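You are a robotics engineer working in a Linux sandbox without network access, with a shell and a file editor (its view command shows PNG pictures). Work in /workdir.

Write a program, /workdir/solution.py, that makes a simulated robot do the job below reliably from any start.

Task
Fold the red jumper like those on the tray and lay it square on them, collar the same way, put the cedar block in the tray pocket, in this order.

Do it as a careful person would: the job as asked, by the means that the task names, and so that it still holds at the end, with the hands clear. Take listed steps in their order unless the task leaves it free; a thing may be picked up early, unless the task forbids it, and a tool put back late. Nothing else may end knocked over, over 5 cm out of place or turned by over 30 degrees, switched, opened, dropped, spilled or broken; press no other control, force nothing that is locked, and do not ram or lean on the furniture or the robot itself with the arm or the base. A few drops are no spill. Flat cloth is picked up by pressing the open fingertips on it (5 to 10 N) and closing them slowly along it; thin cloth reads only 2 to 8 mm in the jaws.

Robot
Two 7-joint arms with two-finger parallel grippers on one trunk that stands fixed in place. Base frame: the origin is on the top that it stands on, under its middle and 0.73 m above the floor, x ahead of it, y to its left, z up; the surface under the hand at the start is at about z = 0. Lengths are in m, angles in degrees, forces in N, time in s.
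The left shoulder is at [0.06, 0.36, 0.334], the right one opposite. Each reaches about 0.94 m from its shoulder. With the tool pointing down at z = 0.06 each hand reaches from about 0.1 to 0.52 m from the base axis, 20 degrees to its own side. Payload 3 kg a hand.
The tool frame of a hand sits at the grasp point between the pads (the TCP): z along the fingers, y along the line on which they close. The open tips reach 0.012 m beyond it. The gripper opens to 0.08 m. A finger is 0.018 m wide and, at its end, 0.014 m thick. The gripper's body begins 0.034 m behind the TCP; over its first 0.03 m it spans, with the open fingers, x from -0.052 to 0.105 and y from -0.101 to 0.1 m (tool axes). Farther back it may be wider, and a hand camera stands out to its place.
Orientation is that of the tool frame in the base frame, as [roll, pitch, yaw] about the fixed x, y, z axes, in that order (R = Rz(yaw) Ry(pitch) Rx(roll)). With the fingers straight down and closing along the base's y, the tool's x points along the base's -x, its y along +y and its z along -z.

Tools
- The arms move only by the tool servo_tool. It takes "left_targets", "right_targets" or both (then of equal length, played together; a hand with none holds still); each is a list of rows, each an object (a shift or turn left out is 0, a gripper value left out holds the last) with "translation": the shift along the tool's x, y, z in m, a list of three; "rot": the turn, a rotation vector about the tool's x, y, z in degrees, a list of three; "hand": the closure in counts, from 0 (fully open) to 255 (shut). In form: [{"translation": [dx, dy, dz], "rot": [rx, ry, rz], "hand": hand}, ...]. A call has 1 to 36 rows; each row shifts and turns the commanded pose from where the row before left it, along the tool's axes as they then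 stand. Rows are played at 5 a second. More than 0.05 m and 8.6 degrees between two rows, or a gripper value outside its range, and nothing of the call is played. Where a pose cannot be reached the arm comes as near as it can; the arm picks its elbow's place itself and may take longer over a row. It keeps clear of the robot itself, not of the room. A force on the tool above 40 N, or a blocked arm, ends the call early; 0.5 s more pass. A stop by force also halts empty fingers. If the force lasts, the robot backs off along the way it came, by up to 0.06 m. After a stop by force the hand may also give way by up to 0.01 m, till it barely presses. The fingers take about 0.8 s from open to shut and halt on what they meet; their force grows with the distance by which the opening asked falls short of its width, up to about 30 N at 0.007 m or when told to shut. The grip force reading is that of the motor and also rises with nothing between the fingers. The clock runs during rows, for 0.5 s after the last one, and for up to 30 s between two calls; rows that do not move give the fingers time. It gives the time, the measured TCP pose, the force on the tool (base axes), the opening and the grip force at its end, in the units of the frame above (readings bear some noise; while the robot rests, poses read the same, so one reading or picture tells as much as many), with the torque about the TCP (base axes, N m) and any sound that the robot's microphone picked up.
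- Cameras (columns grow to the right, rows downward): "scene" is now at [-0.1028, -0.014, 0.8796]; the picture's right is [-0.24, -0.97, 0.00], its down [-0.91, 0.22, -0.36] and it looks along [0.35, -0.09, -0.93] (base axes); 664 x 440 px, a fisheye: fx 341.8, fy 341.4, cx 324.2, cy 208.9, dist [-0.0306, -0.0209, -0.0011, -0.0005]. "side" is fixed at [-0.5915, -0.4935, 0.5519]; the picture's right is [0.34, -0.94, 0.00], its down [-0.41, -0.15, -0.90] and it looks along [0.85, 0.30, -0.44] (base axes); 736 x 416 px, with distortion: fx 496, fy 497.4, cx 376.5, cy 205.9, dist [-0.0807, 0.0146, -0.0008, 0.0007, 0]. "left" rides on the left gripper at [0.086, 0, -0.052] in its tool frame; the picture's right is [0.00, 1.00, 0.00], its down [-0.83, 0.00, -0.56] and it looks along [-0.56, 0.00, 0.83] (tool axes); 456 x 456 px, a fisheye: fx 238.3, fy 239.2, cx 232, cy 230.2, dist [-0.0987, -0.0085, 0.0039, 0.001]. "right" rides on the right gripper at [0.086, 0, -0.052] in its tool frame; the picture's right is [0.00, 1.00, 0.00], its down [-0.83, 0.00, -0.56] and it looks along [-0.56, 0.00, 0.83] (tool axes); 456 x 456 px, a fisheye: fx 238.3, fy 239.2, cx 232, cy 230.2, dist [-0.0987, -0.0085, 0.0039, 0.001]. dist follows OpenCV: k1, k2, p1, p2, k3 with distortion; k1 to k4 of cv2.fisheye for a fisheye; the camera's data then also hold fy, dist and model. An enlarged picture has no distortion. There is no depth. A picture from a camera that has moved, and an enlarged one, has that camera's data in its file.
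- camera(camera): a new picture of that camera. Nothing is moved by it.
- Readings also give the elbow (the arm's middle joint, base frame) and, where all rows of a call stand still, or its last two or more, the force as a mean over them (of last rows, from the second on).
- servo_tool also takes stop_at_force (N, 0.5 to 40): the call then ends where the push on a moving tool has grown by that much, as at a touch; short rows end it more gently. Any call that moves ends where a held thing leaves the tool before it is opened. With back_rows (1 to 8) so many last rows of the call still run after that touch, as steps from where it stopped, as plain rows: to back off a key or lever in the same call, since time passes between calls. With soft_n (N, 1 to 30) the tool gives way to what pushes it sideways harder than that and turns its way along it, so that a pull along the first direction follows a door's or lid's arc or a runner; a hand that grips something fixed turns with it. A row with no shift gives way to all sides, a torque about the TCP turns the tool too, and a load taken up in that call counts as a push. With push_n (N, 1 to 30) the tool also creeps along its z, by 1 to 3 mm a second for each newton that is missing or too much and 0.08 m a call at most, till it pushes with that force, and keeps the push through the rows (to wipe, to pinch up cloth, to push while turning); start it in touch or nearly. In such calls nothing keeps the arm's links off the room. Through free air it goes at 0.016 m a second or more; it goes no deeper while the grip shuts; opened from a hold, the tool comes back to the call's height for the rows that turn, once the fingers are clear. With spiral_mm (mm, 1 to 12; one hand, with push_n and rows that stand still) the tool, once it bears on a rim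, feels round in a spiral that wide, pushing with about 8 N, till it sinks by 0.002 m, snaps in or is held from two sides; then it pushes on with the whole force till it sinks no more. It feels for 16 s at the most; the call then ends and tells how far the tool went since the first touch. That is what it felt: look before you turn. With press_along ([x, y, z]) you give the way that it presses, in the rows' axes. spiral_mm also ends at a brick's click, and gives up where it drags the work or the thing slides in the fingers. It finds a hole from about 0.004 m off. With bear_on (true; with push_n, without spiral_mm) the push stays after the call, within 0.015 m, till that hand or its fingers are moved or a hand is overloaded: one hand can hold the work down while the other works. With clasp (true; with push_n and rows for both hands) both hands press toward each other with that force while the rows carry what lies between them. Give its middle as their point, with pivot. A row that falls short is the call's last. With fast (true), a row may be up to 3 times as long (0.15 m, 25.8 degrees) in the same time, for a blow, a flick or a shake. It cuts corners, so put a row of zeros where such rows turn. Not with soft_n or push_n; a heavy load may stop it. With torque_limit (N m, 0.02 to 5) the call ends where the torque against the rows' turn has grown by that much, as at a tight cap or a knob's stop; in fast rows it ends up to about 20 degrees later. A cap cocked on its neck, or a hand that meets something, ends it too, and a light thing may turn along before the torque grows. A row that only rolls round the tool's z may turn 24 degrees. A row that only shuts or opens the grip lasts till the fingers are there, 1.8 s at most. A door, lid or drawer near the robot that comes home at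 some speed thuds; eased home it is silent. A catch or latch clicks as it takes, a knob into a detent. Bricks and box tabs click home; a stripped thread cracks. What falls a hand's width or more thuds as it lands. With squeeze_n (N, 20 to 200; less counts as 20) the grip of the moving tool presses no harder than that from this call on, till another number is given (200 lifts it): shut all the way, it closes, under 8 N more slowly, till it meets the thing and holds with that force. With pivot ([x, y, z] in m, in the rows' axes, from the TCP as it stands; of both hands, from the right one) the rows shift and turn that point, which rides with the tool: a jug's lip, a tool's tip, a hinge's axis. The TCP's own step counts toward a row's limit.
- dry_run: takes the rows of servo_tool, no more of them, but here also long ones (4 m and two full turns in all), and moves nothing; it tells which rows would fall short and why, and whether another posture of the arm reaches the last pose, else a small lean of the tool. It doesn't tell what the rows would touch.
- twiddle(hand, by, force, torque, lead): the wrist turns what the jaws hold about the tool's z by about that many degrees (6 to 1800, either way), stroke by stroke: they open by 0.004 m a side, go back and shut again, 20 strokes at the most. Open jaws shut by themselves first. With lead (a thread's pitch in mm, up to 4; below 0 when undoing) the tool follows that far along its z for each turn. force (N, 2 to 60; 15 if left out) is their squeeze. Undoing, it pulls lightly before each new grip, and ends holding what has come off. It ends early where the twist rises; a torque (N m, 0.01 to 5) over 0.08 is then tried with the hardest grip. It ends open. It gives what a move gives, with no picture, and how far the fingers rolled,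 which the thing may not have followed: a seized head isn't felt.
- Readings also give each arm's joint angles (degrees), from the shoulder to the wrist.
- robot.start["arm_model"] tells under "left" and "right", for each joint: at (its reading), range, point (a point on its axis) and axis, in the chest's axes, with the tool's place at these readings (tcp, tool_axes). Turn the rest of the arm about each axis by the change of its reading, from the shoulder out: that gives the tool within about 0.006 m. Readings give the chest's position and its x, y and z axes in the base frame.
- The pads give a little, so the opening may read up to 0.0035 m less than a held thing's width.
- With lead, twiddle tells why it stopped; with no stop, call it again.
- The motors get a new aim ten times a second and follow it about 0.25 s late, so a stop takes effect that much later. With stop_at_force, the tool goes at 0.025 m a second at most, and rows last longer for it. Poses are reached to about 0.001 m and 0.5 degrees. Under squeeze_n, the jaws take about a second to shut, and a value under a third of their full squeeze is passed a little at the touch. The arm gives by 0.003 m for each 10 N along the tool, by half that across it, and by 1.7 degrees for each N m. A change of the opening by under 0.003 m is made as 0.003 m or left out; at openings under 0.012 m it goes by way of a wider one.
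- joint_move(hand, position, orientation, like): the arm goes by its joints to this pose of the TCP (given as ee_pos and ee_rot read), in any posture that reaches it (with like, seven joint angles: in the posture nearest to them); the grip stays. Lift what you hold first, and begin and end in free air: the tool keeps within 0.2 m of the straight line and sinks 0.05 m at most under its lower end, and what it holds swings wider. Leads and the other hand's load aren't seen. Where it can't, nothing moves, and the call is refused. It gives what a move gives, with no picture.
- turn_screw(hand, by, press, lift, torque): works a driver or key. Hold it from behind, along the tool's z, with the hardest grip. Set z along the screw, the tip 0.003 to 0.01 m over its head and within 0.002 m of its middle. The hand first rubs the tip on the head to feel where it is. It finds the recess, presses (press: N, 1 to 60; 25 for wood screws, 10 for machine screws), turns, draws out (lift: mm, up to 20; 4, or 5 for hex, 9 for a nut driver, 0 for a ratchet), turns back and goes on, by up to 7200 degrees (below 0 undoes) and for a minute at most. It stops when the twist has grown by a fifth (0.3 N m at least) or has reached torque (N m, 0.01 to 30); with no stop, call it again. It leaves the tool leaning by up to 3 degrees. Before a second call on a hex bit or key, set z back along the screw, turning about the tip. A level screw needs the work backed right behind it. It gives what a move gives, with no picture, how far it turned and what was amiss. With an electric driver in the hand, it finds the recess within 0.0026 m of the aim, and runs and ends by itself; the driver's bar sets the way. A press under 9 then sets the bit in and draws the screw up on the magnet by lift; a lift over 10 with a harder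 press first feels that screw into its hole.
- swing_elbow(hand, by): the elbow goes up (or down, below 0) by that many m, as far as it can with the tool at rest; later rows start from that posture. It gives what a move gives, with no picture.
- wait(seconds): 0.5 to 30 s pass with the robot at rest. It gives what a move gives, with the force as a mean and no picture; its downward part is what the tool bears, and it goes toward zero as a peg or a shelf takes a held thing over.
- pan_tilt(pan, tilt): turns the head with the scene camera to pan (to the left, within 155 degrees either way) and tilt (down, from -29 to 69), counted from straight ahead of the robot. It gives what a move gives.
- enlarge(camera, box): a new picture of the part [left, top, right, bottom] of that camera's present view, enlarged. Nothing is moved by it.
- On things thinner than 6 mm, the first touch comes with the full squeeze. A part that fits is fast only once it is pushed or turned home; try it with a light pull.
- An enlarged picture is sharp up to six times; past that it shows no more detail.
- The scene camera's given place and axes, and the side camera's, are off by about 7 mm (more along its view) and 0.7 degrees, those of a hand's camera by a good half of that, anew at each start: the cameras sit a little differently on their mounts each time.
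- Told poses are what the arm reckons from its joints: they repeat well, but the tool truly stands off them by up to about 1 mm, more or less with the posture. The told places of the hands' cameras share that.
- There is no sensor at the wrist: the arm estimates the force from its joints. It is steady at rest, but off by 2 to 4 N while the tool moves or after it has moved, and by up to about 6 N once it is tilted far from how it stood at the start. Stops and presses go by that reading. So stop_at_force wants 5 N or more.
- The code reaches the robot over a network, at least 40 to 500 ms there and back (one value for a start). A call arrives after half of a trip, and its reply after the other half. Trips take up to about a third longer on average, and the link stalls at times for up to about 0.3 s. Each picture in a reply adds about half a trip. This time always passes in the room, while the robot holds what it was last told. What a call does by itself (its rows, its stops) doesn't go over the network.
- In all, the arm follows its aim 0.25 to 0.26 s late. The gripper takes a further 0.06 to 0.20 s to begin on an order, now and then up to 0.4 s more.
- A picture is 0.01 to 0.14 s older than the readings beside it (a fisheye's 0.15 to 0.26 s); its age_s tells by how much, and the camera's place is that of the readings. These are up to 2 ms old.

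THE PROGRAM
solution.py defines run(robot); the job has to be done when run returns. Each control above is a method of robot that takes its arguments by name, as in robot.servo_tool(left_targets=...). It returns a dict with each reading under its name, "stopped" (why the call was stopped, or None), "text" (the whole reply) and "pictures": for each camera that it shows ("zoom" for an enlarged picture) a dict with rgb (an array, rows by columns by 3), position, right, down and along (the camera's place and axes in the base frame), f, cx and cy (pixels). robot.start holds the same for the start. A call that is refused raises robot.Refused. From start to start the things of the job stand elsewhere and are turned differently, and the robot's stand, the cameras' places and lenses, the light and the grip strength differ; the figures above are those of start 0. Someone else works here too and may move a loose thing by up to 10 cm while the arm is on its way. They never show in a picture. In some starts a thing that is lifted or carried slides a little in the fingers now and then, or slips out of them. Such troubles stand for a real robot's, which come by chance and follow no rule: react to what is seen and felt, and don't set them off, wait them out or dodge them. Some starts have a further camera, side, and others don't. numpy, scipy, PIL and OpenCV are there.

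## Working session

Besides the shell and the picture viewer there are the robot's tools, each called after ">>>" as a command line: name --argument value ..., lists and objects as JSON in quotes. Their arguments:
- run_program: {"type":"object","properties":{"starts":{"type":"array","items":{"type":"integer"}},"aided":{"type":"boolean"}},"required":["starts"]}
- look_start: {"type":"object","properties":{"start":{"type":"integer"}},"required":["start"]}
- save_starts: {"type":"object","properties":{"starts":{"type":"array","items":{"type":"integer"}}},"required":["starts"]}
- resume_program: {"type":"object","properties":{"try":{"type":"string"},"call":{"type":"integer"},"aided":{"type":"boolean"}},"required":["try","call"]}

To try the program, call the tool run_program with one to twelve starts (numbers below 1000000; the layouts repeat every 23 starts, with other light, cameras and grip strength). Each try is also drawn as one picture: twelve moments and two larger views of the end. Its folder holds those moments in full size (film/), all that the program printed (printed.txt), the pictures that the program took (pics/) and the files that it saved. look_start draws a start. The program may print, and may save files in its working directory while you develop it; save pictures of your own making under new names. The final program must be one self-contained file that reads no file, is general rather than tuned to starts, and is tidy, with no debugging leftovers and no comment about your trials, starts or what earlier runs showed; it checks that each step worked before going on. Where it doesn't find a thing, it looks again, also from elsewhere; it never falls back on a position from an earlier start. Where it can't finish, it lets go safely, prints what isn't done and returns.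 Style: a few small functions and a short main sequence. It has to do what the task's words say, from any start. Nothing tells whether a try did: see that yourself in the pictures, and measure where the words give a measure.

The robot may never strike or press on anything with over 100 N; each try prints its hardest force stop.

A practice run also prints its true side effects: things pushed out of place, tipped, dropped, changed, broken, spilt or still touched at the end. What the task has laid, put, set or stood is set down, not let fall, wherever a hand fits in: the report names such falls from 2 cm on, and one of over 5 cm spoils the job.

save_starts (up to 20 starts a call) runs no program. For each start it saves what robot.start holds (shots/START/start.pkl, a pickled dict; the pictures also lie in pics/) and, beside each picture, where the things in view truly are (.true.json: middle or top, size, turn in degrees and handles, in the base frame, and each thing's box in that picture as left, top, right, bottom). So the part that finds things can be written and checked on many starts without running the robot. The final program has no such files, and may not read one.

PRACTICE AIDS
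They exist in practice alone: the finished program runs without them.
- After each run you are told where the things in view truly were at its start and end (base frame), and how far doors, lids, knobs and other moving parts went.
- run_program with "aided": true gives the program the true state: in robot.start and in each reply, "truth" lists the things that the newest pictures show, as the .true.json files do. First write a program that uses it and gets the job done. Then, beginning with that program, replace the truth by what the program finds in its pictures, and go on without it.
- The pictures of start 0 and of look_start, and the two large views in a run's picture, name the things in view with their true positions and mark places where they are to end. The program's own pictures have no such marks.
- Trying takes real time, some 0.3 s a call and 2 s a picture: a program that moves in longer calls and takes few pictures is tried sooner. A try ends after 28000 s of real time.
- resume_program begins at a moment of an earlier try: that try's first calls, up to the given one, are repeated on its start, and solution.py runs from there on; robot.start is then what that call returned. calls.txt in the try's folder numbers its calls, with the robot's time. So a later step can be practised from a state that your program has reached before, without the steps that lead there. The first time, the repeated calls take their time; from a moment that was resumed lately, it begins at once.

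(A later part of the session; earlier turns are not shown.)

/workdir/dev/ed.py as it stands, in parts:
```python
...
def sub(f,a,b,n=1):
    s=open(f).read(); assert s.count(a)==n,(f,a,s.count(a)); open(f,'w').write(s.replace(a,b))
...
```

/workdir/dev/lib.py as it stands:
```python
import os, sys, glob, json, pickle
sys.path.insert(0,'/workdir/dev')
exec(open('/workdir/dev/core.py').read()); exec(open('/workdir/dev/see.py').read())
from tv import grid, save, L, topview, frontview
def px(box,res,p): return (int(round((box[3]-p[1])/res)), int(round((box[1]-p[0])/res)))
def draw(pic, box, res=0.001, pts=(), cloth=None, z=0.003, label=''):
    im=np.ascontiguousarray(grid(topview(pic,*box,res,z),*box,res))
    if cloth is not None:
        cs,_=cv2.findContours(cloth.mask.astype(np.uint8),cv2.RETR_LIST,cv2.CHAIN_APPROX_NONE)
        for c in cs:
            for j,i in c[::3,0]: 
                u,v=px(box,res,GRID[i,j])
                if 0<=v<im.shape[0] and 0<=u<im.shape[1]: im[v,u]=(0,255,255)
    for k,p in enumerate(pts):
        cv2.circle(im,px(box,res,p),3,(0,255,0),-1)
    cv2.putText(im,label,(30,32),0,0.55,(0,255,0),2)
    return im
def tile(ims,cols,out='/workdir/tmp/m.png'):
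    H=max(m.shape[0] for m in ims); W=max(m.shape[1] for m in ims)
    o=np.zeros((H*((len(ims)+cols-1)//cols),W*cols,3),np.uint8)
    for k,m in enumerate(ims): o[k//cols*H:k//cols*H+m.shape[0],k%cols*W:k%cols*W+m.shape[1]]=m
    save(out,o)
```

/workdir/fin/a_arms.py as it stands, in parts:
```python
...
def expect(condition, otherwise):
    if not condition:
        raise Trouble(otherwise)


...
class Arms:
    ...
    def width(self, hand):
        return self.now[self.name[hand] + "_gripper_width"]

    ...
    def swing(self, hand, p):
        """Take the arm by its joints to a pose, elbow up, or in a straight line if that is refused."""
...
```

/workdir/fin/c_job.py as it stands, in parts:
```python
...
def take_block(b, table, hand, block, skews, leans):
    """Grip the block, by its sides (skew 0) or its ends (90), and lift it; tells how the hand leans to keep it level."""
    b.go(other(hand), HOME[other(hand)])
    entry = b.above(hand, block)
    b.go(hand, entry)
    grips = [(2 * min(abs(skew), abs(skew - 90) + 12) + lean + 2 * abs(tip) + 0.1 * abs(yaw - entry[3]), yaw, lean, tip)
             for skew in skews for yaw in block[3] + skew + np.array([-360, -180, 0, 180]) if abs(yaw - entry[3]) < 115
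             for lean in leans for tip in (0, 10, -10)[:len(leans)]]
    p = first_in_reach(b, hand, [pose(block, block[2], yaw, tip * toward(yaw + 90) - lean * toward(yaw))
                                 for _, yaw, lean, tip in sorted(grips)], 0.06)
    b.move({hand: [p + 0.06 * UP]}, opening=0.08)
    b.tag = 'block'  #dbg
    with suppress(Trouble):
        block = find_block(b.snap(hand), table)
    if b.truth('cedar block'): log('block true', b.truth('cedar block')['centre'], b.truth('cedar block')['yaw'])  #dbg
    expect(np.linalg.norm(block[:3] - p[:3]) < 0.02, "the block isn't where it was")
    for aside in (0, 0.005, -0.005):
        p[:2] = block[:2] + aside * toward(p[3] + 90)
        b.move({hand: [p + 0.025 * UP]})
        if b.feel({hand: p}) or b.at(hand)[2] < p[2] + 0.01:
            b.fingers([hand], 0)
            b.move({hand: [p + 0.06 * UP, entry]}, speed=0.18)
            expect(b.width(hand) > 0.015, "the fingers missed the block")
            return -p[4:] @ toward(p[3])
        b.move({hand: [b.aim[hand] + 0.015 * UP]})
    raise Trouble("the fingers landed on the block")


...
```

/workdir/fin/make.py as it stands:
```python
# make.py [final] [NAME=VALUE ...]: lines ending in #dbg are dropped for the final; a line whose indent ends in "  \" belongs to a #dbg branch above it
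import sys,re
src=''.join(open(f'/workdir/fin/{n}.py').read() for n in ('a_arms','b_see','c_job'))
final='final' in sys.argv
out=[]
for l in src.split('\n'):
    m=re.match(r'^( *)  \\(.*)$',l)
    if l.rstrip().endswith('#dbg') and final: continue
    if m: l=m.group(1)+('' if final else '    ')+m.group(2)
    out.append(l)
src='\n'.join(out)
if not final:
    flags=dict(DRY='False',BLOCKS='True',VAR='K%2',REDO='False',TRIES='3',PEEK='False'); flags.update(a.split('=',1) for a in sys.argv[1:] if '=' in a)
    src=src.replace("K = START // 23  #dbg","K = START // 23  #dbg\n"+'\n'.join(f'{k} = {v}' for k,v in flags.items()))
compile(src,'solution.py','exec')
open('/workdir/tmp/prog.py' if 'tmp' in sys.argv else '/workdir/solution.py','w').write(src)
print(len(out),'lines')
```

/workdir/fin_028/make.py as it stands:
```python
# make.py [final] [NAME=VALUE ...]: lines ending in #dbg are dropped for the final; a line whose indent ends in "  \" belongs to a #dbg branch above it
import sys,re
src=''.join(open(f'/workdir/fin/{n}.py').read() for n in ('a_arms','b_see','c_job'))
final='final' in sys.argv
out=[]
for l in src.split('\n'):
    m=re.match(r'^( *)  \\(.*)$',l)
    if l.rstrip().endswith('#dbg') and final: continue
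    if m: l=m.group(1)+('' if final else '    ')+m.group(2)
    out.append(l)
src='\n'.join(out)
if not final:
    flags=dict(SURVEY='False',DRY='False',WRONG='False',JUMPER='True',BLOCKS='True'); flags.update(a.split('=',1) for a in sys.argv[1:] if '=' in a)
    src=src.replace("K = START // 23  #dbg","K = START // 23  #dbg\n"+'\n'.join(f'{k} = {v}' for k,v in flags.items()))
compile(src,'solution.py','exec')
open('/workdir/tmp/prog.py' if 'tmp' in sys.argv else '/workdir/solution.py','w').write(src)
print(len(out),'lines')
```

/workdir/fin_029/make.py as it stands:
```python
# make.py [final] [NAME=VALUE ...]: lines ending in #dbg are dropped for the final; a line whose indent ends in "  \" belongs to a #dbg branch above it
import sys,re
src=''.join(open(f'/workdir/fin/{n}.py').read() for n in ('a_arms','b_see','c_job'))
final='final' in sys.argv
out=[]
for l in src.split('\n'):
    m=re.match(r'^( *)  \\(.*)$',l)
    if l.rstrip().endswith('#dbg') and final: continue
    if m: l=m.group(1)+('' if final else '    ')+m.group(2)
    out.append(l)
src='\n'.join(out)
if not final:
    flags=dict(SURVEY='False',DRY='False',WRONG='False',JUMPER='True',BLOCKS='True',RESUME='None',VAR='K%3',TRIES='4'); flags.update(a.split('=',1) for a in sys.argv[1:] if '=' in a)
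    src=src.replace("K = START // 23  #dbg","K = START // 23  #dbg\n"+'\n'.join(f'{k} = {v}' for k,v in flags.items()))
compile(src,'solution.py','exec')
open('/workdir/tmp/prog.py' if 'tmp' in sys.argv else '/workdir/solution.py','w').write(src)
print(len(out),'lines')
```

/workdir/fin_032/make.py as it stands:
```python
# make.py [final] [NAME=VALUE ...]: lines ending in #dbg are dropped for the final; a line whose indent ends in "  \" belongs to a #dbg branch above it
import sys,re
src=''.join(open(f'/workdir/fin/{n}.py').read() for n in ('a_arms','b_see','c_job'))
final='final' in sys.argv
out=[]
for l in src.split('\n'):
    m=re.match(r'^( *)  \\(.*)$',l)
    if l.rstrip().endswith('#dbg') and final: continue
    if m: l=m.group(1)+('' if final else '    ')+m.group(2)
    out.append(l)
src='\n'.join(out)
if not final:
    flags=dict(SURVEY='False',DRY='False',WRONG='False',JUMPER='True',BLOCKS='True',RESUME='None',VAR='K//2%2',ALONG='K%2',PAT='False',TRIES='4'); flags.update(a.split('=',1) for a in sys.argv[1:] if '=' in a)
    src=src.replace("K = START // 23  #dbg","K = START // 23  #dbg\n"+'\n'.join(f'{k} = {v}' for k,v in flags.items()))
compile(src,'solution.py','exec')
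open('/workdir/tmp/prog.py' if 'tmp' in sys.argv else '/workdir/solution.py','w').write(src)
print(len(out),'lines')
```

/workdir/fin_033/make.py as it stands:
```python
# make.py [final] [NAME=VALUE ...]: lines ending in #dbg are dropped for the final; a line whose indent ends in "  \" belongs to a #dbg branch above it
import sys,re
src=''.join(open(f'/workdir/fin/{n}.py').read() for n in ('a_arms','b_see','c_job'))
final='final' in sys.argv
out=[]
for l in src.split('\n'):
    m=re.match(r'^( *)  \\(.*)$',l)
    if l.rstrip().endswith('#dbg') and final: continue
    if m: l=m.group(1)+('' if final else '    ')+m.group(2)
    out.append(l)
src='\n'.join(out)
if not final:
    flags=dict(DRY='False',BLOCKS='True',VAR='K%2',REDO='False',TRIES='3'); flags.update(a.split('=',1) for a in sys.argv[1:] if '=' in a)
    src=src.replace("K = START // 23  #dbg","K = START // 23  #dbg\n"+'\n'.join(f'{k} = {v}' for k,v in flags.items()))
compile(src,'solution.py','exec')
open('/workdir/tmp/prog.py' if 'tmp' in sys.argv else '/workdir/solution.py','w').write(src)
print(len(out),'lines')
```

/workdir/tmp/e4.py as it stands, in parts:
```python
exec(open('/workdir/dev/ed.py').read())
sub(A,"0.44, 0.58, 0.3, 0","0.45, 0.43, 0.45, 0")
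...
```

```bash
cd /workdir; cat > tmp/e5.py <<'EOF'
exec(open('/workdir/dev/ed.py').read())
sub(C,'''            expect(b.width(hand) > 0.015, "the fingers missed the block")
''','''            expect(b.width(hand) > 0.015, "the fingers missed the block")
            b.swing(hand, entry)
''')
EOF
python3 tmp/e5.py; export OMP_NUM_THREADS=1; python3 fin/make.py tmp DRY=True; python3 dev/fake.py all > tmp/f.txt 2>&1; python3 dev/fs.py | grep -v "lay_on_pile"; grep == tmp/f.txt | cut -d' ' -f2-4 | tr '\n' ';'; python3 fin/make.py TRIES=1; cp -r fin fin_034
```

```text
993 lines
level_hem:734 arms sh-hub 0.005 [[0.49, 0.73, 0.12], [0.31, 0.29, 0.12]] | 16A 18A
level_hem:735/pinch:573 arms sh-hub 0.008 [[0.43, 0.73, 0.2], [0.3, 0.28, 0.11]] | 16A
fold_sleeve:775 arms sh-palm -0.009 [[0.45, 0.43, 0.45], [0.2, 0.29, 0.2]] | 17B 6B 15B 2B 8B 19B 3B 12B
fold_sleeve:777 arms sh-hub -0.005 [[0.45, 0.43, 0.45], [0.22, 0.28, 0.12]] | 8B 6B 17B
fold_sleeve:777 arms sh-palm 0.007 [[0.45, 0.43, 0.45], [0.21, 0.27, 0.17]] | 8B
park_block:930/set_block:914 arms hub-sh 0.005 [[0.36, -0.35, 0.12], [0.28, -0.66, 0.3]] | 8B
park_block:930/set_block:920 arms hub-sh 0.005 [[0.36, -0.35, 0.12], [0.28, -0.66, 0.3]] | 8B
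park_block:930/set_block:921 arms hub-sh 0.008 [[0.36, -0.35, 0.16], [0.28, -0.66, 0.3]] | 8B
pocket_block:942/take_block:892 arms hub-sh 0.006 [[0.36, -0.35, 0.13], [0.28, -0.66, 0.3]] | 8B
pocket_block:942/take_block:903 arms hub-sh 0.006 [[0.36, -0.35, 0.13], [0.28, -0.66, 0.3]] | 8B
pocket_block:944/set_block:914 arms hub-sh -0.008 [[0.29, -0.28, 0.19], [0.28, -0.66, 0.3]] | 8B
pocket_block:944/set_block:914 arms palm-sh -0.006 [[0.21, -0.21, 0.18], [0.28, -0.66, 0.3]] | 8B
face_jumper:954/search:559 near backwall -0.013 [[0.34, 0.4, 0.3], [0.48, 0.09, 0.32]] | 19B
face_jumper:954/search:561 near backwall -0.013 [[0.34, 0.4, 0.3], [0.28, -0.66, 0.3]] | 19B
0 A t=302;1 A t=299;4 A t=298;5 A t=302;7 A t=300;9 A t=296;10 A t=301;11 A t=300;13 A t=300;14 A t=309;16 A t=309;18 A t=302;20 A t=299;21 A t=302;22 A t=298;2 B t=272;3 B t=270;6 B t=271;8 B t=272;12 B t=272;15 B t=269;17 B t=267;19 B t=269;993 lines
```

>>> run_program --starts '[184,185,188,189,191,193,197,200,186,187,192,201]' --aided true

```text
start 184: the program ran to its end; ended at 363 s after 177 calls; force stops 2, the hardest at 40 N; side effects: none; picture: runs/034_start184/film.png
truly, at the start (base frame, m): red jumper middle [0.144, -0.689, 0.023], its own corners (two of the hem, then the upper outer ends) [[0.121, -0.622, 0.003], [0.22, -0.787, 0.003], [0.138, -0.76, 0.035], [0.118, -0.665, 0.001]], the middle of its top edge [0.207, -0.698, 0.004], 19% lying open; cedar block middle [0.006, -0.122, 0.011], turned 39.0 degrees; tray pocket top [0.372, -0.019, 0.006], turned -111.0 degrees; knitwear tray middle [0.259, 0.025, 0.015], turned -111.0 degrees; folded grey jumper middle [0.203, 0.041, 0.044], turned -110.0 degrees; folded cream jumper middle [0.208, 0.046, 0.019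], turned -113.0 degrees
truly, at the end (base frame, m): red jumper middle [0.211, 0.044, 0.07], its own corners (two of the hem, then the upper outer ends) [[0.255, -0.033, 0.062], [0.316, 0.08, 0.064], [0.236, -0.05, 0.058], [0.264, 0.061, 0.066]], the middle of its top edge [0.3, 0.019, 0.074], 24% lying open; cedar block middle [0.377, -0.015, 0.017], turned -112.0 degrees; tray pocket top [0.372, -0.019, 0.006], turned -111.0 degrees; folded grey jumper middle [0.203, 0.041, 0.044], turned -110.0 degrees; knitwear tray middle [0.259, 0.025, 0.015], turned -111.0 degrees; folded cream jumper middle [0.208, 0.046, 0.019], turned -113.0 degrees

start 185: the program ran to its end; ended at 398 s after 181 calls; force stops 0; side effects: none; picture: runs/034_start185/film.png
truly, at the start (base frame, m): red jumper middle [0.163, -0.692, 0.023], its own corners (two of the hem, then the upper outer ends) [[0.114, -0.642, 0.003], [0.275, -0.747, 0.003], [0.189, -0.759, 0.035], [0.13, -0.682, 0.001]], the middle of its top edge [0.224, -0.673, 0.004], 19% lying open; cedar block middle [0.013, -0.156, 0.011], turned 9.0 degrees; tray pocket top [0.369, 0.094, 0.006], turned -90.0 degrees
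truly, at the end (base frame, m): red jumper middle [0.181, 0.1, 0.071], its own corners (two of the hem, then the upper outer ends) [[0.264, 0.036, 0.06], [0.263, 0.156, 0.072], [0.238, 0.026, 0.058], [0.225, 0.14, 0.068]], the middle of its top edge [0.24, 0.096, 0.07], 22% lying open; cedar block middle [0.362, 0.099, 0.017], turned 89.0 degrees; tray pocket top [0.369, 0.094, 0.006], turned -90.0 degrees; folded grey jumper middle [0.19, 0.09, 0.044], turned -89.0 degrees; knitwear tray middle [0.248, 0.095, 0.015], turned -90.0 degrees; folded cream jumper middle [0.196, 0.098, 0.019], turned -92.0 degrees

start 188: the program ran to its end; ended at 343 s after 168 calls; force stops 1, the hardest at 40 N; side effects: none; picture: runs/034_start188/film.png
truly, at the start (base frame, m): red jumper middle [0.197, -0.608, 0.023], its own corners (two of the hem, then the upper outer ends) [[0.158, -0.55, 0.003], [0.297, -0.683, 0.003], [0.21, -0.679, 0.035], [0.167, -0.592, 0.001]], the middle of its top edge [0.26, -0.601, 0.004], 19% lying open; cedar block middle [0.0, -0.117, 0.011], turned -96.0 degrees; tray pocket top [0.391, 0.06, 0.006], turned -89.0 degrees; knitwear tray middle [0.27, 0.057, 0.015], turned -89.0 degrees
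truly, at the end (base frame, m): red jumper middle [0.205, 0.055, 0.07], its own corners (two of the hem, then the upper outer ends) [[0.245, 0.007, 0.071], [0.295, 0.107, 0.067], [0.266, -0.013, 0.058], [0.242, 0.088, 0.066]], the middle of its top edge [0.291, 0.062, 0.07], 23% lying open; cedar block middle [0.384, 0.059, 0.017], turned 91.0 degrees; tray pocket top [0.391, 0.06, 0.006], turned -89.0 degrees; folded grey jumper middle [0.212, 0.05, 0.044], turned -87.0 degrees; knitwear tray middle [0.27, 0.057, 0.015], turned -89.0 degrees; folded cream jumper middle [0.217, 0.058, 0.019], turned -90.0 degrees

start 189: the program ran to its end; ended at 341 s after 176 calls; force stops 0; side effects: none; picture: runs/034_start189/film.png
truly, at the start (base frame, m): red jumper middle [0.126, -0.657, 0.023], its own corners (two of the hem, then the upper outer ends) [[0.093, -0.595, 0.003], [0.217, -0.742, 0.003], [0.131, -0.729, 0.035], [0.097, -0.638, 0.001]], the middle of its top edge [0.189, -0.656, 0.004], 19% lying open; cedar block middle [0.004, -0.183, 0.011], turned 82.0 degrees; tray pocket top [0.383, -0.029, 0.006], turned -93.0 degrees; knitwear tray middle [0.262, -0.023, 0.015], turned -93.0 degrees; folded grey jumper middle [0.204, -0.025, 0.044], turned -92.0 degrees; folded cream jumper middle [0.213, -0.017, 0.019], turned -95.0 degrees
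truly, at the end (base frame, m): red jumper middle [0.196, -0.019, 0.07], its own corners (two of the hem, then the upper outer ends) [[0.247, -0.087, 0.072], [0.302, 0.029, 0.064], [0.255, -0.088, 0.058], [0.238, 0.021, 0.066]], the middle of its top edge [0.275, -0.024, 0.065], 23% lying open; cedar block middle [0.372, -0.023, 0.017], turned -94.0 degrees; tray pocket top [0.383, -0.029, 0.006], turned -93.0 degrees; folded grey jumper middle [0.204, -0.025, 0.044], turned -92.0 degrees; knitwear tray middle [0.262, -0.023, 0.015], turned -93.0 degrees; folded cream jumper middle [0.213, -0.017, 0.019], turned -95.0 degrees

start 191: the program ran to its end; ended at 368 s after 170 calls; force stops 1, the hardest at 40 N; side effects: none; picture: runs/034_start191/film.png
truly, at the start (base frame, m): red jumper middle [0.14, -0.67, 0.023], its own corners (two of the hem, then the upper outer ends) [[0.121, -0.602, 0.003], [0.212, -0.772, 0.003], [0.131, -0.741, 0.035], [0.116, -0.645, 0.001]], the middle of its top edge [0.203, -0.682, 0.004], 19% lying open; cedar block middle [-0.001, -0.14, 0.011], turned -92.0 degrees; tray pocket top [0.368, -0.014, 0.006], turned -92.0 degrees; knitwear tray middle [0.247, -0.008, 0.015], turned -92.0 degrees; folded grey jumper middle [0.189, -0.011, 0.044], turned -91.0 degrees; folded cream jumper middle [0.197, -0.004, 0.019], turned -94.0 degrees
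truly, at the end (base frame, m): red jumper middle [0.185, -0.01, 0.072], its own corners (two of the hem, then the upper outer ends) [[0.25, -0.084, 0.074], [0.276, 0.072, 0.068], [0.254, -0.068, 0.058], [0.23, 0.023, 0.065]], the middle of its top edge [0.272, 0.001, 0.065], 22% lying open; cedar block middle [0.369, -0.016, 0.017], turned 86.0 degrees; tray pocket top [0.368, -0.014, 0.006], turned -92.0 degrees; folded grey jumper middle [0.189, -0.011, 0.044], turned -91.0 degrees; knitwear tray middle [0.247, -0.008, 0.015], turned -92.0 degrees; folded cream jumper middle [0.197, -0.004, 0.019], turned -94.0 degrees

start 193: the program ran to its end; ended at 325 s after 167 calls; force stops 2, the hardest at 40 N; side effects: none; picture: runs/034_start193/film.png
truly, at the start (base frame, m): red jumper middle [0.181, -0.647, 0.023], its own corners (two of the hem, then the upper outer ends) [[0.169, -0.578, 0.003], [0.24, -0.756, 0.003], [0.163, -0.717, 0.035], [0.159, -0.62, 0.001]], the middle of its top edge [0.241, -0.666, 0.004], 19% lying open; cedar block middle [0.031, -0.15, 0.011], turned 177.0 degrees; tray pocket top [0.35, 0.006, 0.006], turned -91.0 degrees; knitwear tray middle [0.229, 0.007, 0.015], turned -91.0 degrees; folded grey jumper middle [0.171, 0.002, 0.044], turned -89.0 degrees; folded cream jumper middle [0.177, 0.01, 0.019], turned -92.0 degrees
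truly, at the end (base frame, m): red jumper middle [0.162, 0.018, 0.071], its own corners (two of the hem, then the upper outer ends) [[0.229, -0.036, 0.069], [0.249, 0.089, 0.071], [0.232, -0.042, 0.058], [0.198, 0.043, 0.067]], the middle of its top edge [0.246, 0.029, 0.066], 22% lying open; cedar block middle [0.348, 0.016, 0.017], turned -89.0 degrees; tray pocket top [0.35, 0.006, 0.006], turned -91.0 degrees; folded grey jumper middle [0.171, 0.002, 0.044], turned -89.0 degrees; knitwear tray middle [0.229, 0.007, 0.015], turned -91.0 degrees; folded cream jumper middle [0.177, 0.01, 0.019], turned -92.0 degrees

start 197: the program ran to its end; ended at 376 s after 170 calls; force stops 1, the hardest at 40 N; side effects: none; picture: runs/034_start197/film.png
truly, at the start (base frame, m): red jumper middle [0.056, -0.617, 0.023], its own corners (two of the hem, then the upper outer ends) [[0.022, -0.556, 0.003], [0.148, -0.701, 0.003], [0.062, -0.689, 0.035], [0.026, -0.599, 0.001]], the middle of its top edge [0.119, -0.615, 0.004], 19% lying open; cedar block middle [0.006, -0.107, 0.011], turned -84.0 degrees; tray pocket top [0.384, -0.019, 0.006], turned -83.0 degrees; knitwear tray middle [0.263, -0.033, 0.015], turned -83.0 degrees; folded grey jumper middle [0.206, -0.046, 0.044], turned -82.0 degrees; folded cream jumper middle [0.209, -0.03, 0.019], turned -84.0 degrees
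truly, at the end (base frame, m): red jumper middle [0.208, -0.041, 0.071], its own corners (two of the hem, then the upper outer ends) [[0.271, -0.093, 0.074], [0.292, 0.016, 0.074], [0.264, -0.114, 0.058], [0.243, 0.001, 0.068]], the middle of its top edge [0.289, -0.029, 0.072], 22% lying open; cedar block middle [0.38, -0.019, 0.017], turned 97.0 degrees; tray pocket top [0.384, -0.019, 0.006], turned -83.0 degrees; folded grey jumper middle [0.206, -0.046, 0.044], turned -82.0 degrees; knitwear tray middle [0.263, -0.033, 0.015], turned -83.0 degrees; folded cream jumper middle [0.209, -0.03, 0.019], turned -84.0 degrees

start 200: the program ran to its end; ended at 354 s after 174 calls; force stops 1, the hardest at 40 N; side effects: none; picture: runs/034_start200/film.png
truly, at the start (base frame, m): red jumper middle [0.064, -0.64, 0.023], its own corners (two of the hem, then the upper outer ends) [[0.052, -0.571, 0.003], [0.123, -0.749, 0.003], [0.046, -0.71, 0.035], [0.042, -0.613, 0.001]], the middle of its top edge [0.124, -0.659, 0.004], 18% lying open; cedar block middle [-0.004, -0.185, 0.011], turned 127.0 degrees; tray pocket top [0.388, -0.046, 0.006], turned -78.0 degrees; knitwear tray middle [0.269, -0.071, 0.015], turned -78.0 degrees; folded grey jumper middle [0.214, -0.089, 0.044], turned -77.0 degrees; folded cream jumper middle [0.215, -0.068, 0.019], turned -79.0 degrees
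truly, at the end (base frame, m): red jumper middle [0.207, -0.078, 0.07], its own corners (two of the hem, then the upper outer ends) [[0.268, -0.135, 0.069], [0.29, 0.004, 0.063], [0.277, -0.139, 0.058], [0.24, -0.032, 0.068]], the middle of its top edge [0.291, -0.064, 0.062], 23% lying open; cedar block middle [0.387, -0.041, 0.017], turned -77.0 degrees; tray pocket top [0.388, -0.046, 0.006], turned -78.0 degrees; folded grey jumper middle [0.214, -0.089, 0.044], turned -77.0 degrees; knitwear tray middle [0.269, -0.071, 0.015], turned -78.0 degrees; folded cream jumper middle [0.215, -0.068, 0.019], turned -79.0 degrees

start 186: the program ran to its end; ended at 357 s after 172 calls; force stops 0; side effects: none; picture: runs/034_start186/film.png
truly, at the start (base frame, m): red jumper middle [0.268, 0.689, 0.023], its own corners (two of the hem, then the upper outer ends) [[0.296, 0.624, 0.003], [0.183, 0.78, 0.003], [0.268, 0.76, 0.035], [0.296, 0.668, 0.001]], the middle of its top edge [0.204, 0.692, 0.004], 18% lying open; cedar block middle [0.408, 0.178, 0.011], turned -119.0 degrees; tray pocket top [0.141, -0.059, 0.006], turned 96.0 degrees; folded grey jumper middle [0.319, -0.034, 0.044], turned 98.0 degrees; folded cream jumper middle [0.317, -0.048, 0.019], turned 95.0 degrees; knitwear tray middle [0.262, -0.046, 0.015], turned 96.0 degrees
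truly, at the end (base frame, m): red jumper middle [0.323, -0.041, 0.069], its own corners (two of the hem, then the upper outer ends) [[0.231, 0.011, 0.069], [0.25, -0.113, 0.062], [0.252, 0.02, 0.058], [0.283, -0.084, 0.066]], the middle of its top edge [0.278, -0.044, 0.089], 24% lying open; cedar block middle [0.145, -0.057, 0.017], turned -85.0 degrees; tray pocket top [0.141, -0.059, 0.006], turned 96.0 degrees; folded grey jumper middle [0.319, -0.034, 0.044], turned 98.0 degrees; knitwear tray middle [0.262, -0.046, 0.015], turned 96.0 degrees; folded cream jumper middle [0.317, -0.048, 0.019], turned 95.0 degrees
Hanging the jumper up again: it didn't lie flat

start 187: the program ran to its end; ended at 354 s after 152 calls; force stops 0; side effects: none; picture: runs/034_start187/film.png
truly, at the start (base frame, m): red jumper middle [0.287, 0.67, 0.023], its own corners (two of the hem, then the upper outer ends) [[0.311, 0.604, 0.003], [0.208, 0.766, 0.003], [0.291, 0.741, 0.035], [0.313, 0.647, 0.001]], the middle of its top edge [0.223, 0.677, 0.004], 19% lying open; cedar block middle [0.371, 0.134, 0.011], turned 21.0 degrees; tray pocket top [0.12, -0.032, 0.006], turned 83.0 degrees; folded grey jumper middle [0.299, -0.048, 0.044], turned 84.0 degrees; folded cream jumper middle [0.291, -0.055, 0.019], turned 82.0 degrees; knitwear tray middle [0.241, -0.046, 0.015], turned 83.0 degrees
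truly, at the end (base frame, m): red jumper middle [0.295, -0.048, 0.069], its own corners (two of the hem, then the upper outer ends) [[0.232, 0.024, 0.066], [0.195, -0.112, 0.062], [0.227, 0.014, 0.058], [0.243, -0.089, 0.066]], the middle of its top edge [0.207, -0.049, 0.062], 24% lying open; cedar block middle [0.112, -0.066, 0.017], turned 82.0 degrees; tray pocket top [0.12, -0.032, 0.006], turned 83.0 degrees; folded grey jumper middle [0.299, -0.048, 0.044], turned 84.0 degrees; knitwear tray middle [0.241, -0.047, 0.015], turned 83.0 degrees; folded cream jumper middle [0.291, -0.055, 0.019], turned 82.0 degrees

start 192: the program ran to its end; ended at 204 s after 101 calls; force stops 0; side effects: none; picture: runs/034_start192/film.png
truly, at the start (base frame, m): red jumper middle [0.258, 0.582, 0.023], its own corners (two of the hem, then the upper outer ends) [[0.291, 0.521, 0.003], [0.166, 0.667, 0.003], [0.252, 0.654, 0.035], [0.287, 0.564, 0.001]], the middle of its top edge [0.194, 0.581, 0.004], 19% lying open; cedar block middle [0.339, 0.055, 0.011], turned 35.0 degrees; tray pocket top [0.112, -0.125, 0.006], turned 88.0 degrees
truly, at the end (base frame, m): red jumper middle [0.299, 0.19, 0.018], its own corners (two of the hem, then the upper outer ends) [[0.251, -0.158, 0.069], [0.216, 0.528, 0.003], [0.342, 0.354, 0.001], [0.338, 0.042, 0.001]], the middle of its top edge [0.386, 0.199, 0.001], 44% lying open; cedar block middle [0.106, -0.13, 0.017], turned 88.0 degrees; tray pocket top [0.112, -0.125, 0.006], turned 88.0 degrees; folded grey jumper middle [0.291, -0.126, 0.044], turned 89.0 degrees; folded cream jumper middle [0.284, -0.133, 0.019], turned 87.0 degrees; knitwear tray middle [0.233, -0.129, 0.015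], turned 88.0 degrees
Not done: the jumper doesn't lie neatly on the pile (stopped in row 3 (right hand): the held thing left the tool; the commanded pose is now the measured one)

start 201: the program ran to its end; ended at 312 s after 157 calls; force stops 0; side effects: none; picture: runs/034_start201/film.png
truly, at the start (base frame, m): red jumper middle [0.273, 0.594, 0.023], its own corners (two of the hem, then the upper outer ends) [[0.309, 0.534, 0.003], [0.177, 0.674, 0.003], [0.264, 0.665, 0.035], [0.303, 0.577, 0.001]], the middle of its top edge [0.209, 0.59, 0.004], 19% lying open; cedar block middle [0.378, 0.134, 0.011], turned -15.0 degrees; tray pocket top [0.157, -0.036, 0.006], turned 88.0 degrees; folded grey jumper middle [0.337, -0.038, 0.044], turned 89.0 degrees; folded cream jumper middle [0.329, -0.045, 0.019], turned 86.0 degrees; knitwear tray middle [0.279, -0.041, 0.015], turned 88.0 degrees
truly, at the end (base frame, m): red jumper middle [0.326, -0.051, 0.069], its own corners (two of the hem, then the upper outer ends) [[0.245, 0.011, 0.061], [0.246, -0.12, 0.063], [0.264, 0.015, 0.058], [0.278, -0.109, 0.065]], the middle of its top edge [0.244, -0.037, 0.064], 23% lying open; cedar block middle [0.146, -0.041, 0.017], turned 88.0 degrees; tray pocket top [0.157, -0.036, 0.006], turned 88.0 degrees; folded grey jumper middle [0.337, -0.038, 0.044], turned 89.0 degrees; knitwear tray middle [0.279, -0.041, 0.015], turned 88.0 degrees; folded cream jumper middle [0.329, -0.046, 0.019], turned 86.0 degrees
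```

```bash
cd /workdir; for s in runs/034_start*; do echo "== $s"; grep -E "^(Tlay|shoulders|hem|package|FINAL|MISSED|tips|SHORT|STUCK|REDO)|Trouble:|stopped in|force on" $s/log.txt | cut -c1-230; done; python3 dev/raw.py 034 finalzoom 420 4
```

```text
== runs/034_start184
[38] servo_tool real 6 sim 50.8 stopped in row 9 (right hand): the force on the tool changed by as much as was asked; the commanded pose now l 
[53] servo_tool real 32 sim 80.2 stopped in row 5 (right hand): the force on the tool passed its limit at 40 N (the readings are from after the 
Tlay [0.502 0.386] turn 3.601 lengths [0.225 0.215] hem 0.262 neck [-0.012  0.138] 0.002 cuff 1
shoulders [0.026 0.032]
[84] servo_tool real 136 sim 164.1 stopped in row 4 (right hand): the force on the tool passed its limit at 40 N (the readings are from after the 
hem [0.542 0.398] turn 3.913 lengths [0.176 0.169] hem 0.274 neck [-0.02   0.184] caps [ 0.137  0.14  -0.174  0.122]
package 0.168 [-0.103  0.097] 0.201 ends [-0.104  0.096] [-0.098  0.098] v [-0.001  0.173] height 0.054
[139] servo_tool real 76 sim 281.1 stopped in row 2 (right hand): the held thing left the tool; the commanded pose is now the measured one 
tips [ 0.062  0.124 -0.059  0.125] aside 0.001 half 0.064
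FINAL size [0.195 0.18 ] pile [0.181 0.187] off [-0.01   0.004  0.013  0.006] fill 0.965 neck 0.082 shoulders 0.043 truth [ 0.076 -0.072  0.096  0.09  -0.084  0.098 -0.092 -0.067] 0.1 0.07
[171] servo_tool real 4 sim 350.8 stopped in row 9 (left hand): the force on the tool changed by as much as was asked; the commanded pose now li 
== runs/034_start185
Tlay [0.489 0.383] turn -0.957 lengths [0.206 0.202] hem 0.252 neck [0.01  0.141] 0.002 cuff 1
shoulders [0.024 0.03 ]
hem [0.518 0.392] turn -1.754 lengths [0.174 0.176] hem 0.255 neck [-0.003  0.177] caps [ 0.154  0.13  -0.162  0.126]
package 0.17 [-0.099  0.098] 0.197 ends [-0.099  0.095] [-0.096  0.102] v [-0.003  0.173] height 0.052
tips [ 0.062  0.128 -0.059  0.127] aside 0.002 half 0.065
FINAL size [0.198 0.166] pile [0.178 0.186] off [-0.016  0.004  0.002 -0.018] fill 0.927 neck 0.115 shoulders 0.041 truth [ 0.082 -0.089  0.098  0.07  -0.083  0.076 -0.107 -0.082] 0.101 0.071
[159] servo_tool real 2 sim 351.2 stopped in row 4 (left hand): the held thing left the tool; the commanded pose is now the measured one 
SHORT 0.1
<run_path>.Trouble: stopped in row 4 (left hand): the held thing left the tool; the commanded pose is now the measured one
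[176] servo_tool real 3 sim 386.2 stopped in row 9 (left hand): the force on the tool changed by as much as was asked; the commanded pose now li 
== runs/034_start186
[26] servo_tool real 5 sim 43.3 stopped in row 9 (left hand): the force on the tool changed by as much as was asked; the commanded pose now li 
Tlay [0.251 0.275] turn -1.567 lengths [0.16  0.181] hem 0.185 neck [0.006 0.161] 0.002 cuff 1
<run_path>.Trouble: it didn't lie flat
Tlay [0.269 0.282] turn -2.616 lengths [0.206 0.201] hem 0.254 neck [-0.003  0.148] 0.002 cuff 1
shoulders [0.021 0.02 ]
hem [0.241 0.285] turn -2.675 lengths [0.183 0.181] hem 0.256 neck [-0.004  0.182] caps [ 0.156  0.133 -0.164  0.136]
package 0.178 [-0.095  0.102] 0.197 ends [-0.098  0.102] [-0.089  0.103] v [-0.001  0.178] height 0.051
[133] servo_tool real 63 sim 287.1 stopped in row 1 (left hand): the held thing left the tool; the commanded pose is now the measured one 
tips [ 0.061  0.14  -0.058  0.14 ] aside 0.002 half 0.063
FINAL size [0.188 0.166] pile [0.176 0.179] off [-0.011  0.001  0.006 -0.007] fill 0.994 neck 0.093 shoulders 0.03 truth [-0.104 -0.087  0.089 -0.078  0.086  0.078 -0.094  0.066] 0.099 0.069
[167] servo_tool real 4 sim 347.6 stopped in row 9 (left hand): the force on the tool changed by as much as was asked; the commanded pose now li 
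== runs/034_start187
[26] servo_tool real 6 sim 48.4 stopped in row 9 (left hand): the force on the tool changed by as much as was asked; the commanded pose now li 
Tlay [0.245 0.29 ] turn -2.62 lengths [0.215 0.213] hem 0.259 neck [-0.009  0.142] 0.002 cuff 1
shoulders [0.015 0.016]
hem [0.209 0.286] turn -0.95 lengths [0.186 0.176] hem 0.256 neck [-0.008  0.183] caps [ 0.151  0.139 -0.168  0.132]
package 0.18 [-0.095  0.103] 0.198 ends [-0.09   0.104] [-0.096  0.1  ] v [-0.001  0.182] height 0.053
tips [ 0.061  0.141 -0.059  0.14 ] aside 0.001 half 0.064
FINAL size [0.192 0.18 ] pile [0.178 0.181] off [-0.007  0.007  0.007  0.007] fill 0.957 neck 0.047 shoulders 0.028 truth [ 0.093 -0.058  0.085  0.096 -0.082  0.098 -0.089 -0.077] 0.092 0.069
[147] servo_tool real 6 sim 343.5 stopped in row 9 (left hand): the force on the tool changed by as much as was asked; the commanded pose now li 
== runs/034_start188
[27] servo_tool real 4 sim 47.7 stopped in row 7 (right hand): the force on the tool changed by as much as was asked; the commanded pose now l 
Tlay [0.491 0.389] turn 3.235 lengths [0.215 0.21 ] hem 0.253 neck [-0.009  0.136] 0.002 cuff 1
shoulders [0.02  0.032]
[73] servo_tool real 30 sim 145.8 stopped in row 3 (right hand): the force on the tool passed its limit at 40 N (the readings are from after the 
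hem [0.524 0.398] turn 3.865 lengths [0.174 0.167] hem 0.257 neck [-0.014  0.175] caps [ 0.147  0.129 -0.174  0.12 ]
package 0.169 [-0.093  0.094] 0.188 ends [-0.091  0.093] [-0.091  0.094] v [-0.001  0.171] height 0.055
[129] servo_tool real 69 sim 270.4 stopped in row 2 (right hand): the held thing left the tool; the commanded pose is now the measured one 
tips [ 0.063  0.126 -0.059  0.125] aside 0.002 half 0.065
FINAL size [0.188 0.175] pile [0.176 0.184] off [-0.008  0.005  0.002 -0.007] fill 0.957 neck 0.045 shoulders 0.024 truth [ 0.068 -0.085  0.093  0.078 -0.086  0.097 -0.091 -0.076] 0.093 0.07
[162] servo_tool real 5 sim 332.2 stopped in row 7 (left hand): the force on the tool changed by as much as was asked; the commanded pose now li 
== runs/034_start189
[27] servo_tool real 5 sim 44.0 stopped in row 9 (right hand): the force on the tool changed by as much as was asked; the commanded pose now l 
Tlay [0.469 0.38 ] turn 2.793 lengths [0.211 0.205] hem 0.251 neck [-0.006  0.134] 0.002 cuff 1
shoulders [0.019 0.026]
hem [0.503 0.384] turn -0.869 lengths [0.172 0.165] hem 0.269 neck [-0.018  0.174] caps [ 0.146  0.137 -0.174  0.106]
package 0.168 [-0.104  0.093] 0.197 ends [-0.104  0.092] [-0.104  0.094] v [-0.004  0.171] height 0.049
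[128] servo_tool real 94 sim 258.6 stopped in row 2 (left hand): the held thing left the tool; the commanded pose is now the measured one 
tips [ 0.063  0.125 -0.059  0.125] aside 0.002 half 0.065
FINAL size [0.191 0.185] pile [0.178 0.183] off [-0.009  0.005 -0.002 -0.   ] fill 0.922 neck 0.076 shoulders 0.026 truth [ 0.08  -0.083  0.105  0.08  -0.084  0.095 -0.093 -0.065] 0.092 0.07
[157] servo_tool real 2 sim 306.9 stopped in row 4 (left hand): the force on the tool changed by as much as was asked; the commanded pose now li 
[160] servo_tool real 2 sim 310.3 stopped in row 4 (left hand): the force on the tool changed by as much as was asked; the commanded pose now li 
[169] servo_tool real 5 sim 327.7 stopped in row 9 (left hand): the force on the tool changed by as much as was asked; the commanded pose now li 
== runs/034_start191
[21] servo_tool real 2 sim 35.2 stopped in row 7 (right hand): the force on the tool changed by as much as was asked; the commanded pose now l 
[27] servo_tool real 5 sim 47.8 stopped in row 8 (right hand): the force on the tool changed by as much as was asked; the commanded pose now l 
Tlay [0.494 0.392] turn 2.029 lengths [0.212 0.206] hem 0.256 neck [-0.01   0.143] 0.002 cuff 1
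shoulders [0.029 0.04 ]
[74] servo_tool real 216 sim 159.9 stopped in row 4 (right hand): the force on the tool passed its limit at 40 N (the readings are from after the 
hem [0.528 0.399] turn 2.06 lengths [0.178 0.168] hem 0.252 neck [-0.015  0.183] caps [ 0.145  0.138 -0.175  0.125]
package 0.169 [-0.086  0.096] 0.182 ends [-0.084  0.094] [-0.084  0.097] v [-0.002  0.172] height 0.054
tips [ 0.063  0.127 -0.06   0.128] aside 0.002 half 0.065
FINAL size [0.183 0.179] pile [0.177 0.184] off [-0.007  0.    -0.001 -0.006] fill 0.951 neck 0.047 shoulders 0.028 truth [-0.081 -0.082  0.073 -0.079  0.077  0.089 -0.092  0.085] 0.095 0.072
== runs/034_start192
[26] servo_tool real 5 sim 44.4 stopped in row 9 (left hand): the force on the tool changed by as much as was asked; the commanded pose now li 
Tlay [0.225 0.191] turn -0.971 lengths [0.202 0.202] hem 0.256 neck [0.008 0.147] 0.002 cuff 1
shoulders [0.02 0.02]
MISSED ['far']
[73] servo_tool real 30 sim 151.7 stopped in row 3 (right hand): the held thing left the tool; the commanded pose is now the measured one 
SHORT 0.198
<run_path>.Trouble: stopped in row 3 (right hand): the held thing left the tool; the commanded pose is now the measured one
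[77] servo_tool real 46 sim 160.6 stopped in row 10 (left hand): the force on the tool changed by as much as was asked; the commanded pose now l 
== runs/034_start193
[28] servo_tool real 6 sim 45.5 stopped in row 9 (right hand): the force on the tool changed by as much as was asked; the commanded pose now l 
[53] servo_tool real 28 sim 103.0 stopped in row 4 (left hand): the force on the tool passed its limit at 40 N (the readings are from after the  
Tlay [0.493 0.389] turn 1.0 lengths [0.214 0.21 ] hem 0.257 neck [0.003 0.141] 0.002 cuff 1
shoulders [0.022 0.016]
[74] servo_tool real 50 sim 141.8 stopped in row 6 (right hand): the force on the tool passed its limit at 40 N (the readings are from after the 
hem [0.526 0.402] turn -0.0 lengths [0.178 0.174] hem 0.256 neck [-0.013  0.18 ] caps [ 0.149  0.138 -0.173  0.123]
package 0.173 [-0.092  0.092] 0.184 ends [-0.094  0.092] [-0.086  0.092] v [0.    0.175] height 0.052
tips [ 0.062  0.131 -0.059  0.13 ] aside 0.002 half 0.065
FINAL size [0.188 0.182] pile [0.182 0.192] off [-0.012 -0.006 -0.004 -0.014] fill 0.942 neck 0.038 shoulders 0.023 truth [ 0.07  -0.086  0.093  0.074 -0.075  0.083 -0.088 -0.084] 0.094 0.071
[162] servo_tool real 6 sim 315.9 stopped in row 9 (left hand): the force on the tool changed by as much as was asked; the commanded pose now li 
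== runs/034_start197
[21] servo_tool real 4 sim 38.6 stopped in row 7 (right hand): the force on the tool changed by as much as was asked; the commanded pose now l 
[27] servo_tool real 6 sim 51.7 stopped in row 9 (right hand): the force on the tool changed by as much as was asked; the commanded pose now l 
Tlay [0.494 0.385] turn 4.367 lengths [0.216 0.209] hem 0.247 neck [-0.013  0.133] 0.002 cuff 1
shoulders [0.016 0.023]
[73] servo_tool real 81 sim 154.0 stopped in row 4 (right hand): the force on the tool passed its limit at 40 N (the readings are from after the 
hem [0.532 0.387] turn 3.363 lengths [0.172 0.165] hem 0.269 neck [-0.016  0.178] caps [ 0.144  0.137 -0.174  0.113]
package 0.166 [-0.101  0.098] 0.199 ends [-0.098  0.091] [-0.105  0.104] v [-0.001  0.17 ] height 0.053
tips [ 0.063  0.123 -0.059  0.124] aside 0.002 half 0.065
FINAL size [0.185 0.175] pile [0.174 0.18 ] off [-0.007  0.004  0.007  0.002] fill 0.922 neck 0.04 shoulders 0.026 truth [ 0.068 -0.086  0.099  0.074 -0.095  0.092 -0.093 -0.067] 0.098 0.071
[163] servo_tool real 4 sim 360.8 stopped in row 9 (left hand): the force on the tool changed by as much as was asked; the commanded pose now li 
== runs/034_start200
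Tlay [0.496 0.396] turn 2.903 lengths [0.215 0.211] hem 0.255 neck [-0.005  0.136] 0.002 cuff 1
shoulders [0.026 0.028]
[74] servo_tool real 53 sim 151.8 stopped in row 4 (right hand): the force on the tool passed its limit at 40 N (the readings are from after the 
hem [0.532 0.403] turn 1.904 lengths [0.172 0.167] hem 0.256 neck [-0.014  0.178] caps [ 0.15   0.136 -0.173  0.12 ]
package 0.166 [-0.098  0.096] 0.194 ends [-0.098  0.096] [-0.096  0.094] v [-0.002  0.169] height 0.057
tips [ 0.062  0.123 -0.058  0.122] aside 0.002 half 0.064
FINAL size [0.199 0.184] pile [0.178 0.185] off [-0.018  0.003  0.005  0.004] fill 0.887 neck 0.04 shoulders 0.026 truth [-0.104 -0.071  0.066 -0.077  0.094  0.065 -0.085  0.104] 0.097 0.07
== runs/034_start201
[21] servo_tool real 3 sim 30.3 stopped in row 7 (left hand): the force on the tool changed by as much as was asked; the commanded pose now li 
[27] servo_tool real 4 sim 40.7 stopped in row 8 (left hand): the force on the tool changed by as much as was asked; the commanded pose now li 
Tlay [0.279 0.262] turn -0.97 lengths [0.194 0.192] hem 0.262 neck [0.006 0.15 ] 0.002 cuff 1
shoulders [0.021 0.02 ]
hem [0.254 0.263] turn -0.0 lengths [0.176 0.182] hem 0.25 neck [0.002 0.18 ] caps [ 0.162  0.132 -0.157  0.127]
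package 0.173 [-0.099  0.111] 0.21 ends [-0.101  0.109] [-0.097  0.109] v [-0.002  0.174] height 0.053
tips [ 0.062  0.135 -0.06   0.135] aside 0.001 half 0.065
FINAL size [0.197 0.167] pile [0.18  0.182] off [-0.019 -0.002  0.02   0.005] fill 0.973 neck 0.054 shoulders 0.027 truth [ 0.086 -0.046  0.088  0.089 -0.102  0.074 -0.104 -0.063] 0.093 0.069
<run_path>.Trouble: the cedar block isn't in view
<run_path>.Trouble: the cedar block isn't in view
[152] servo_tool real 5 sim 303.2 stopped in row 9 (left hand): the force on the tool changed by as much as was asked; the commanded pose now li 
11
```

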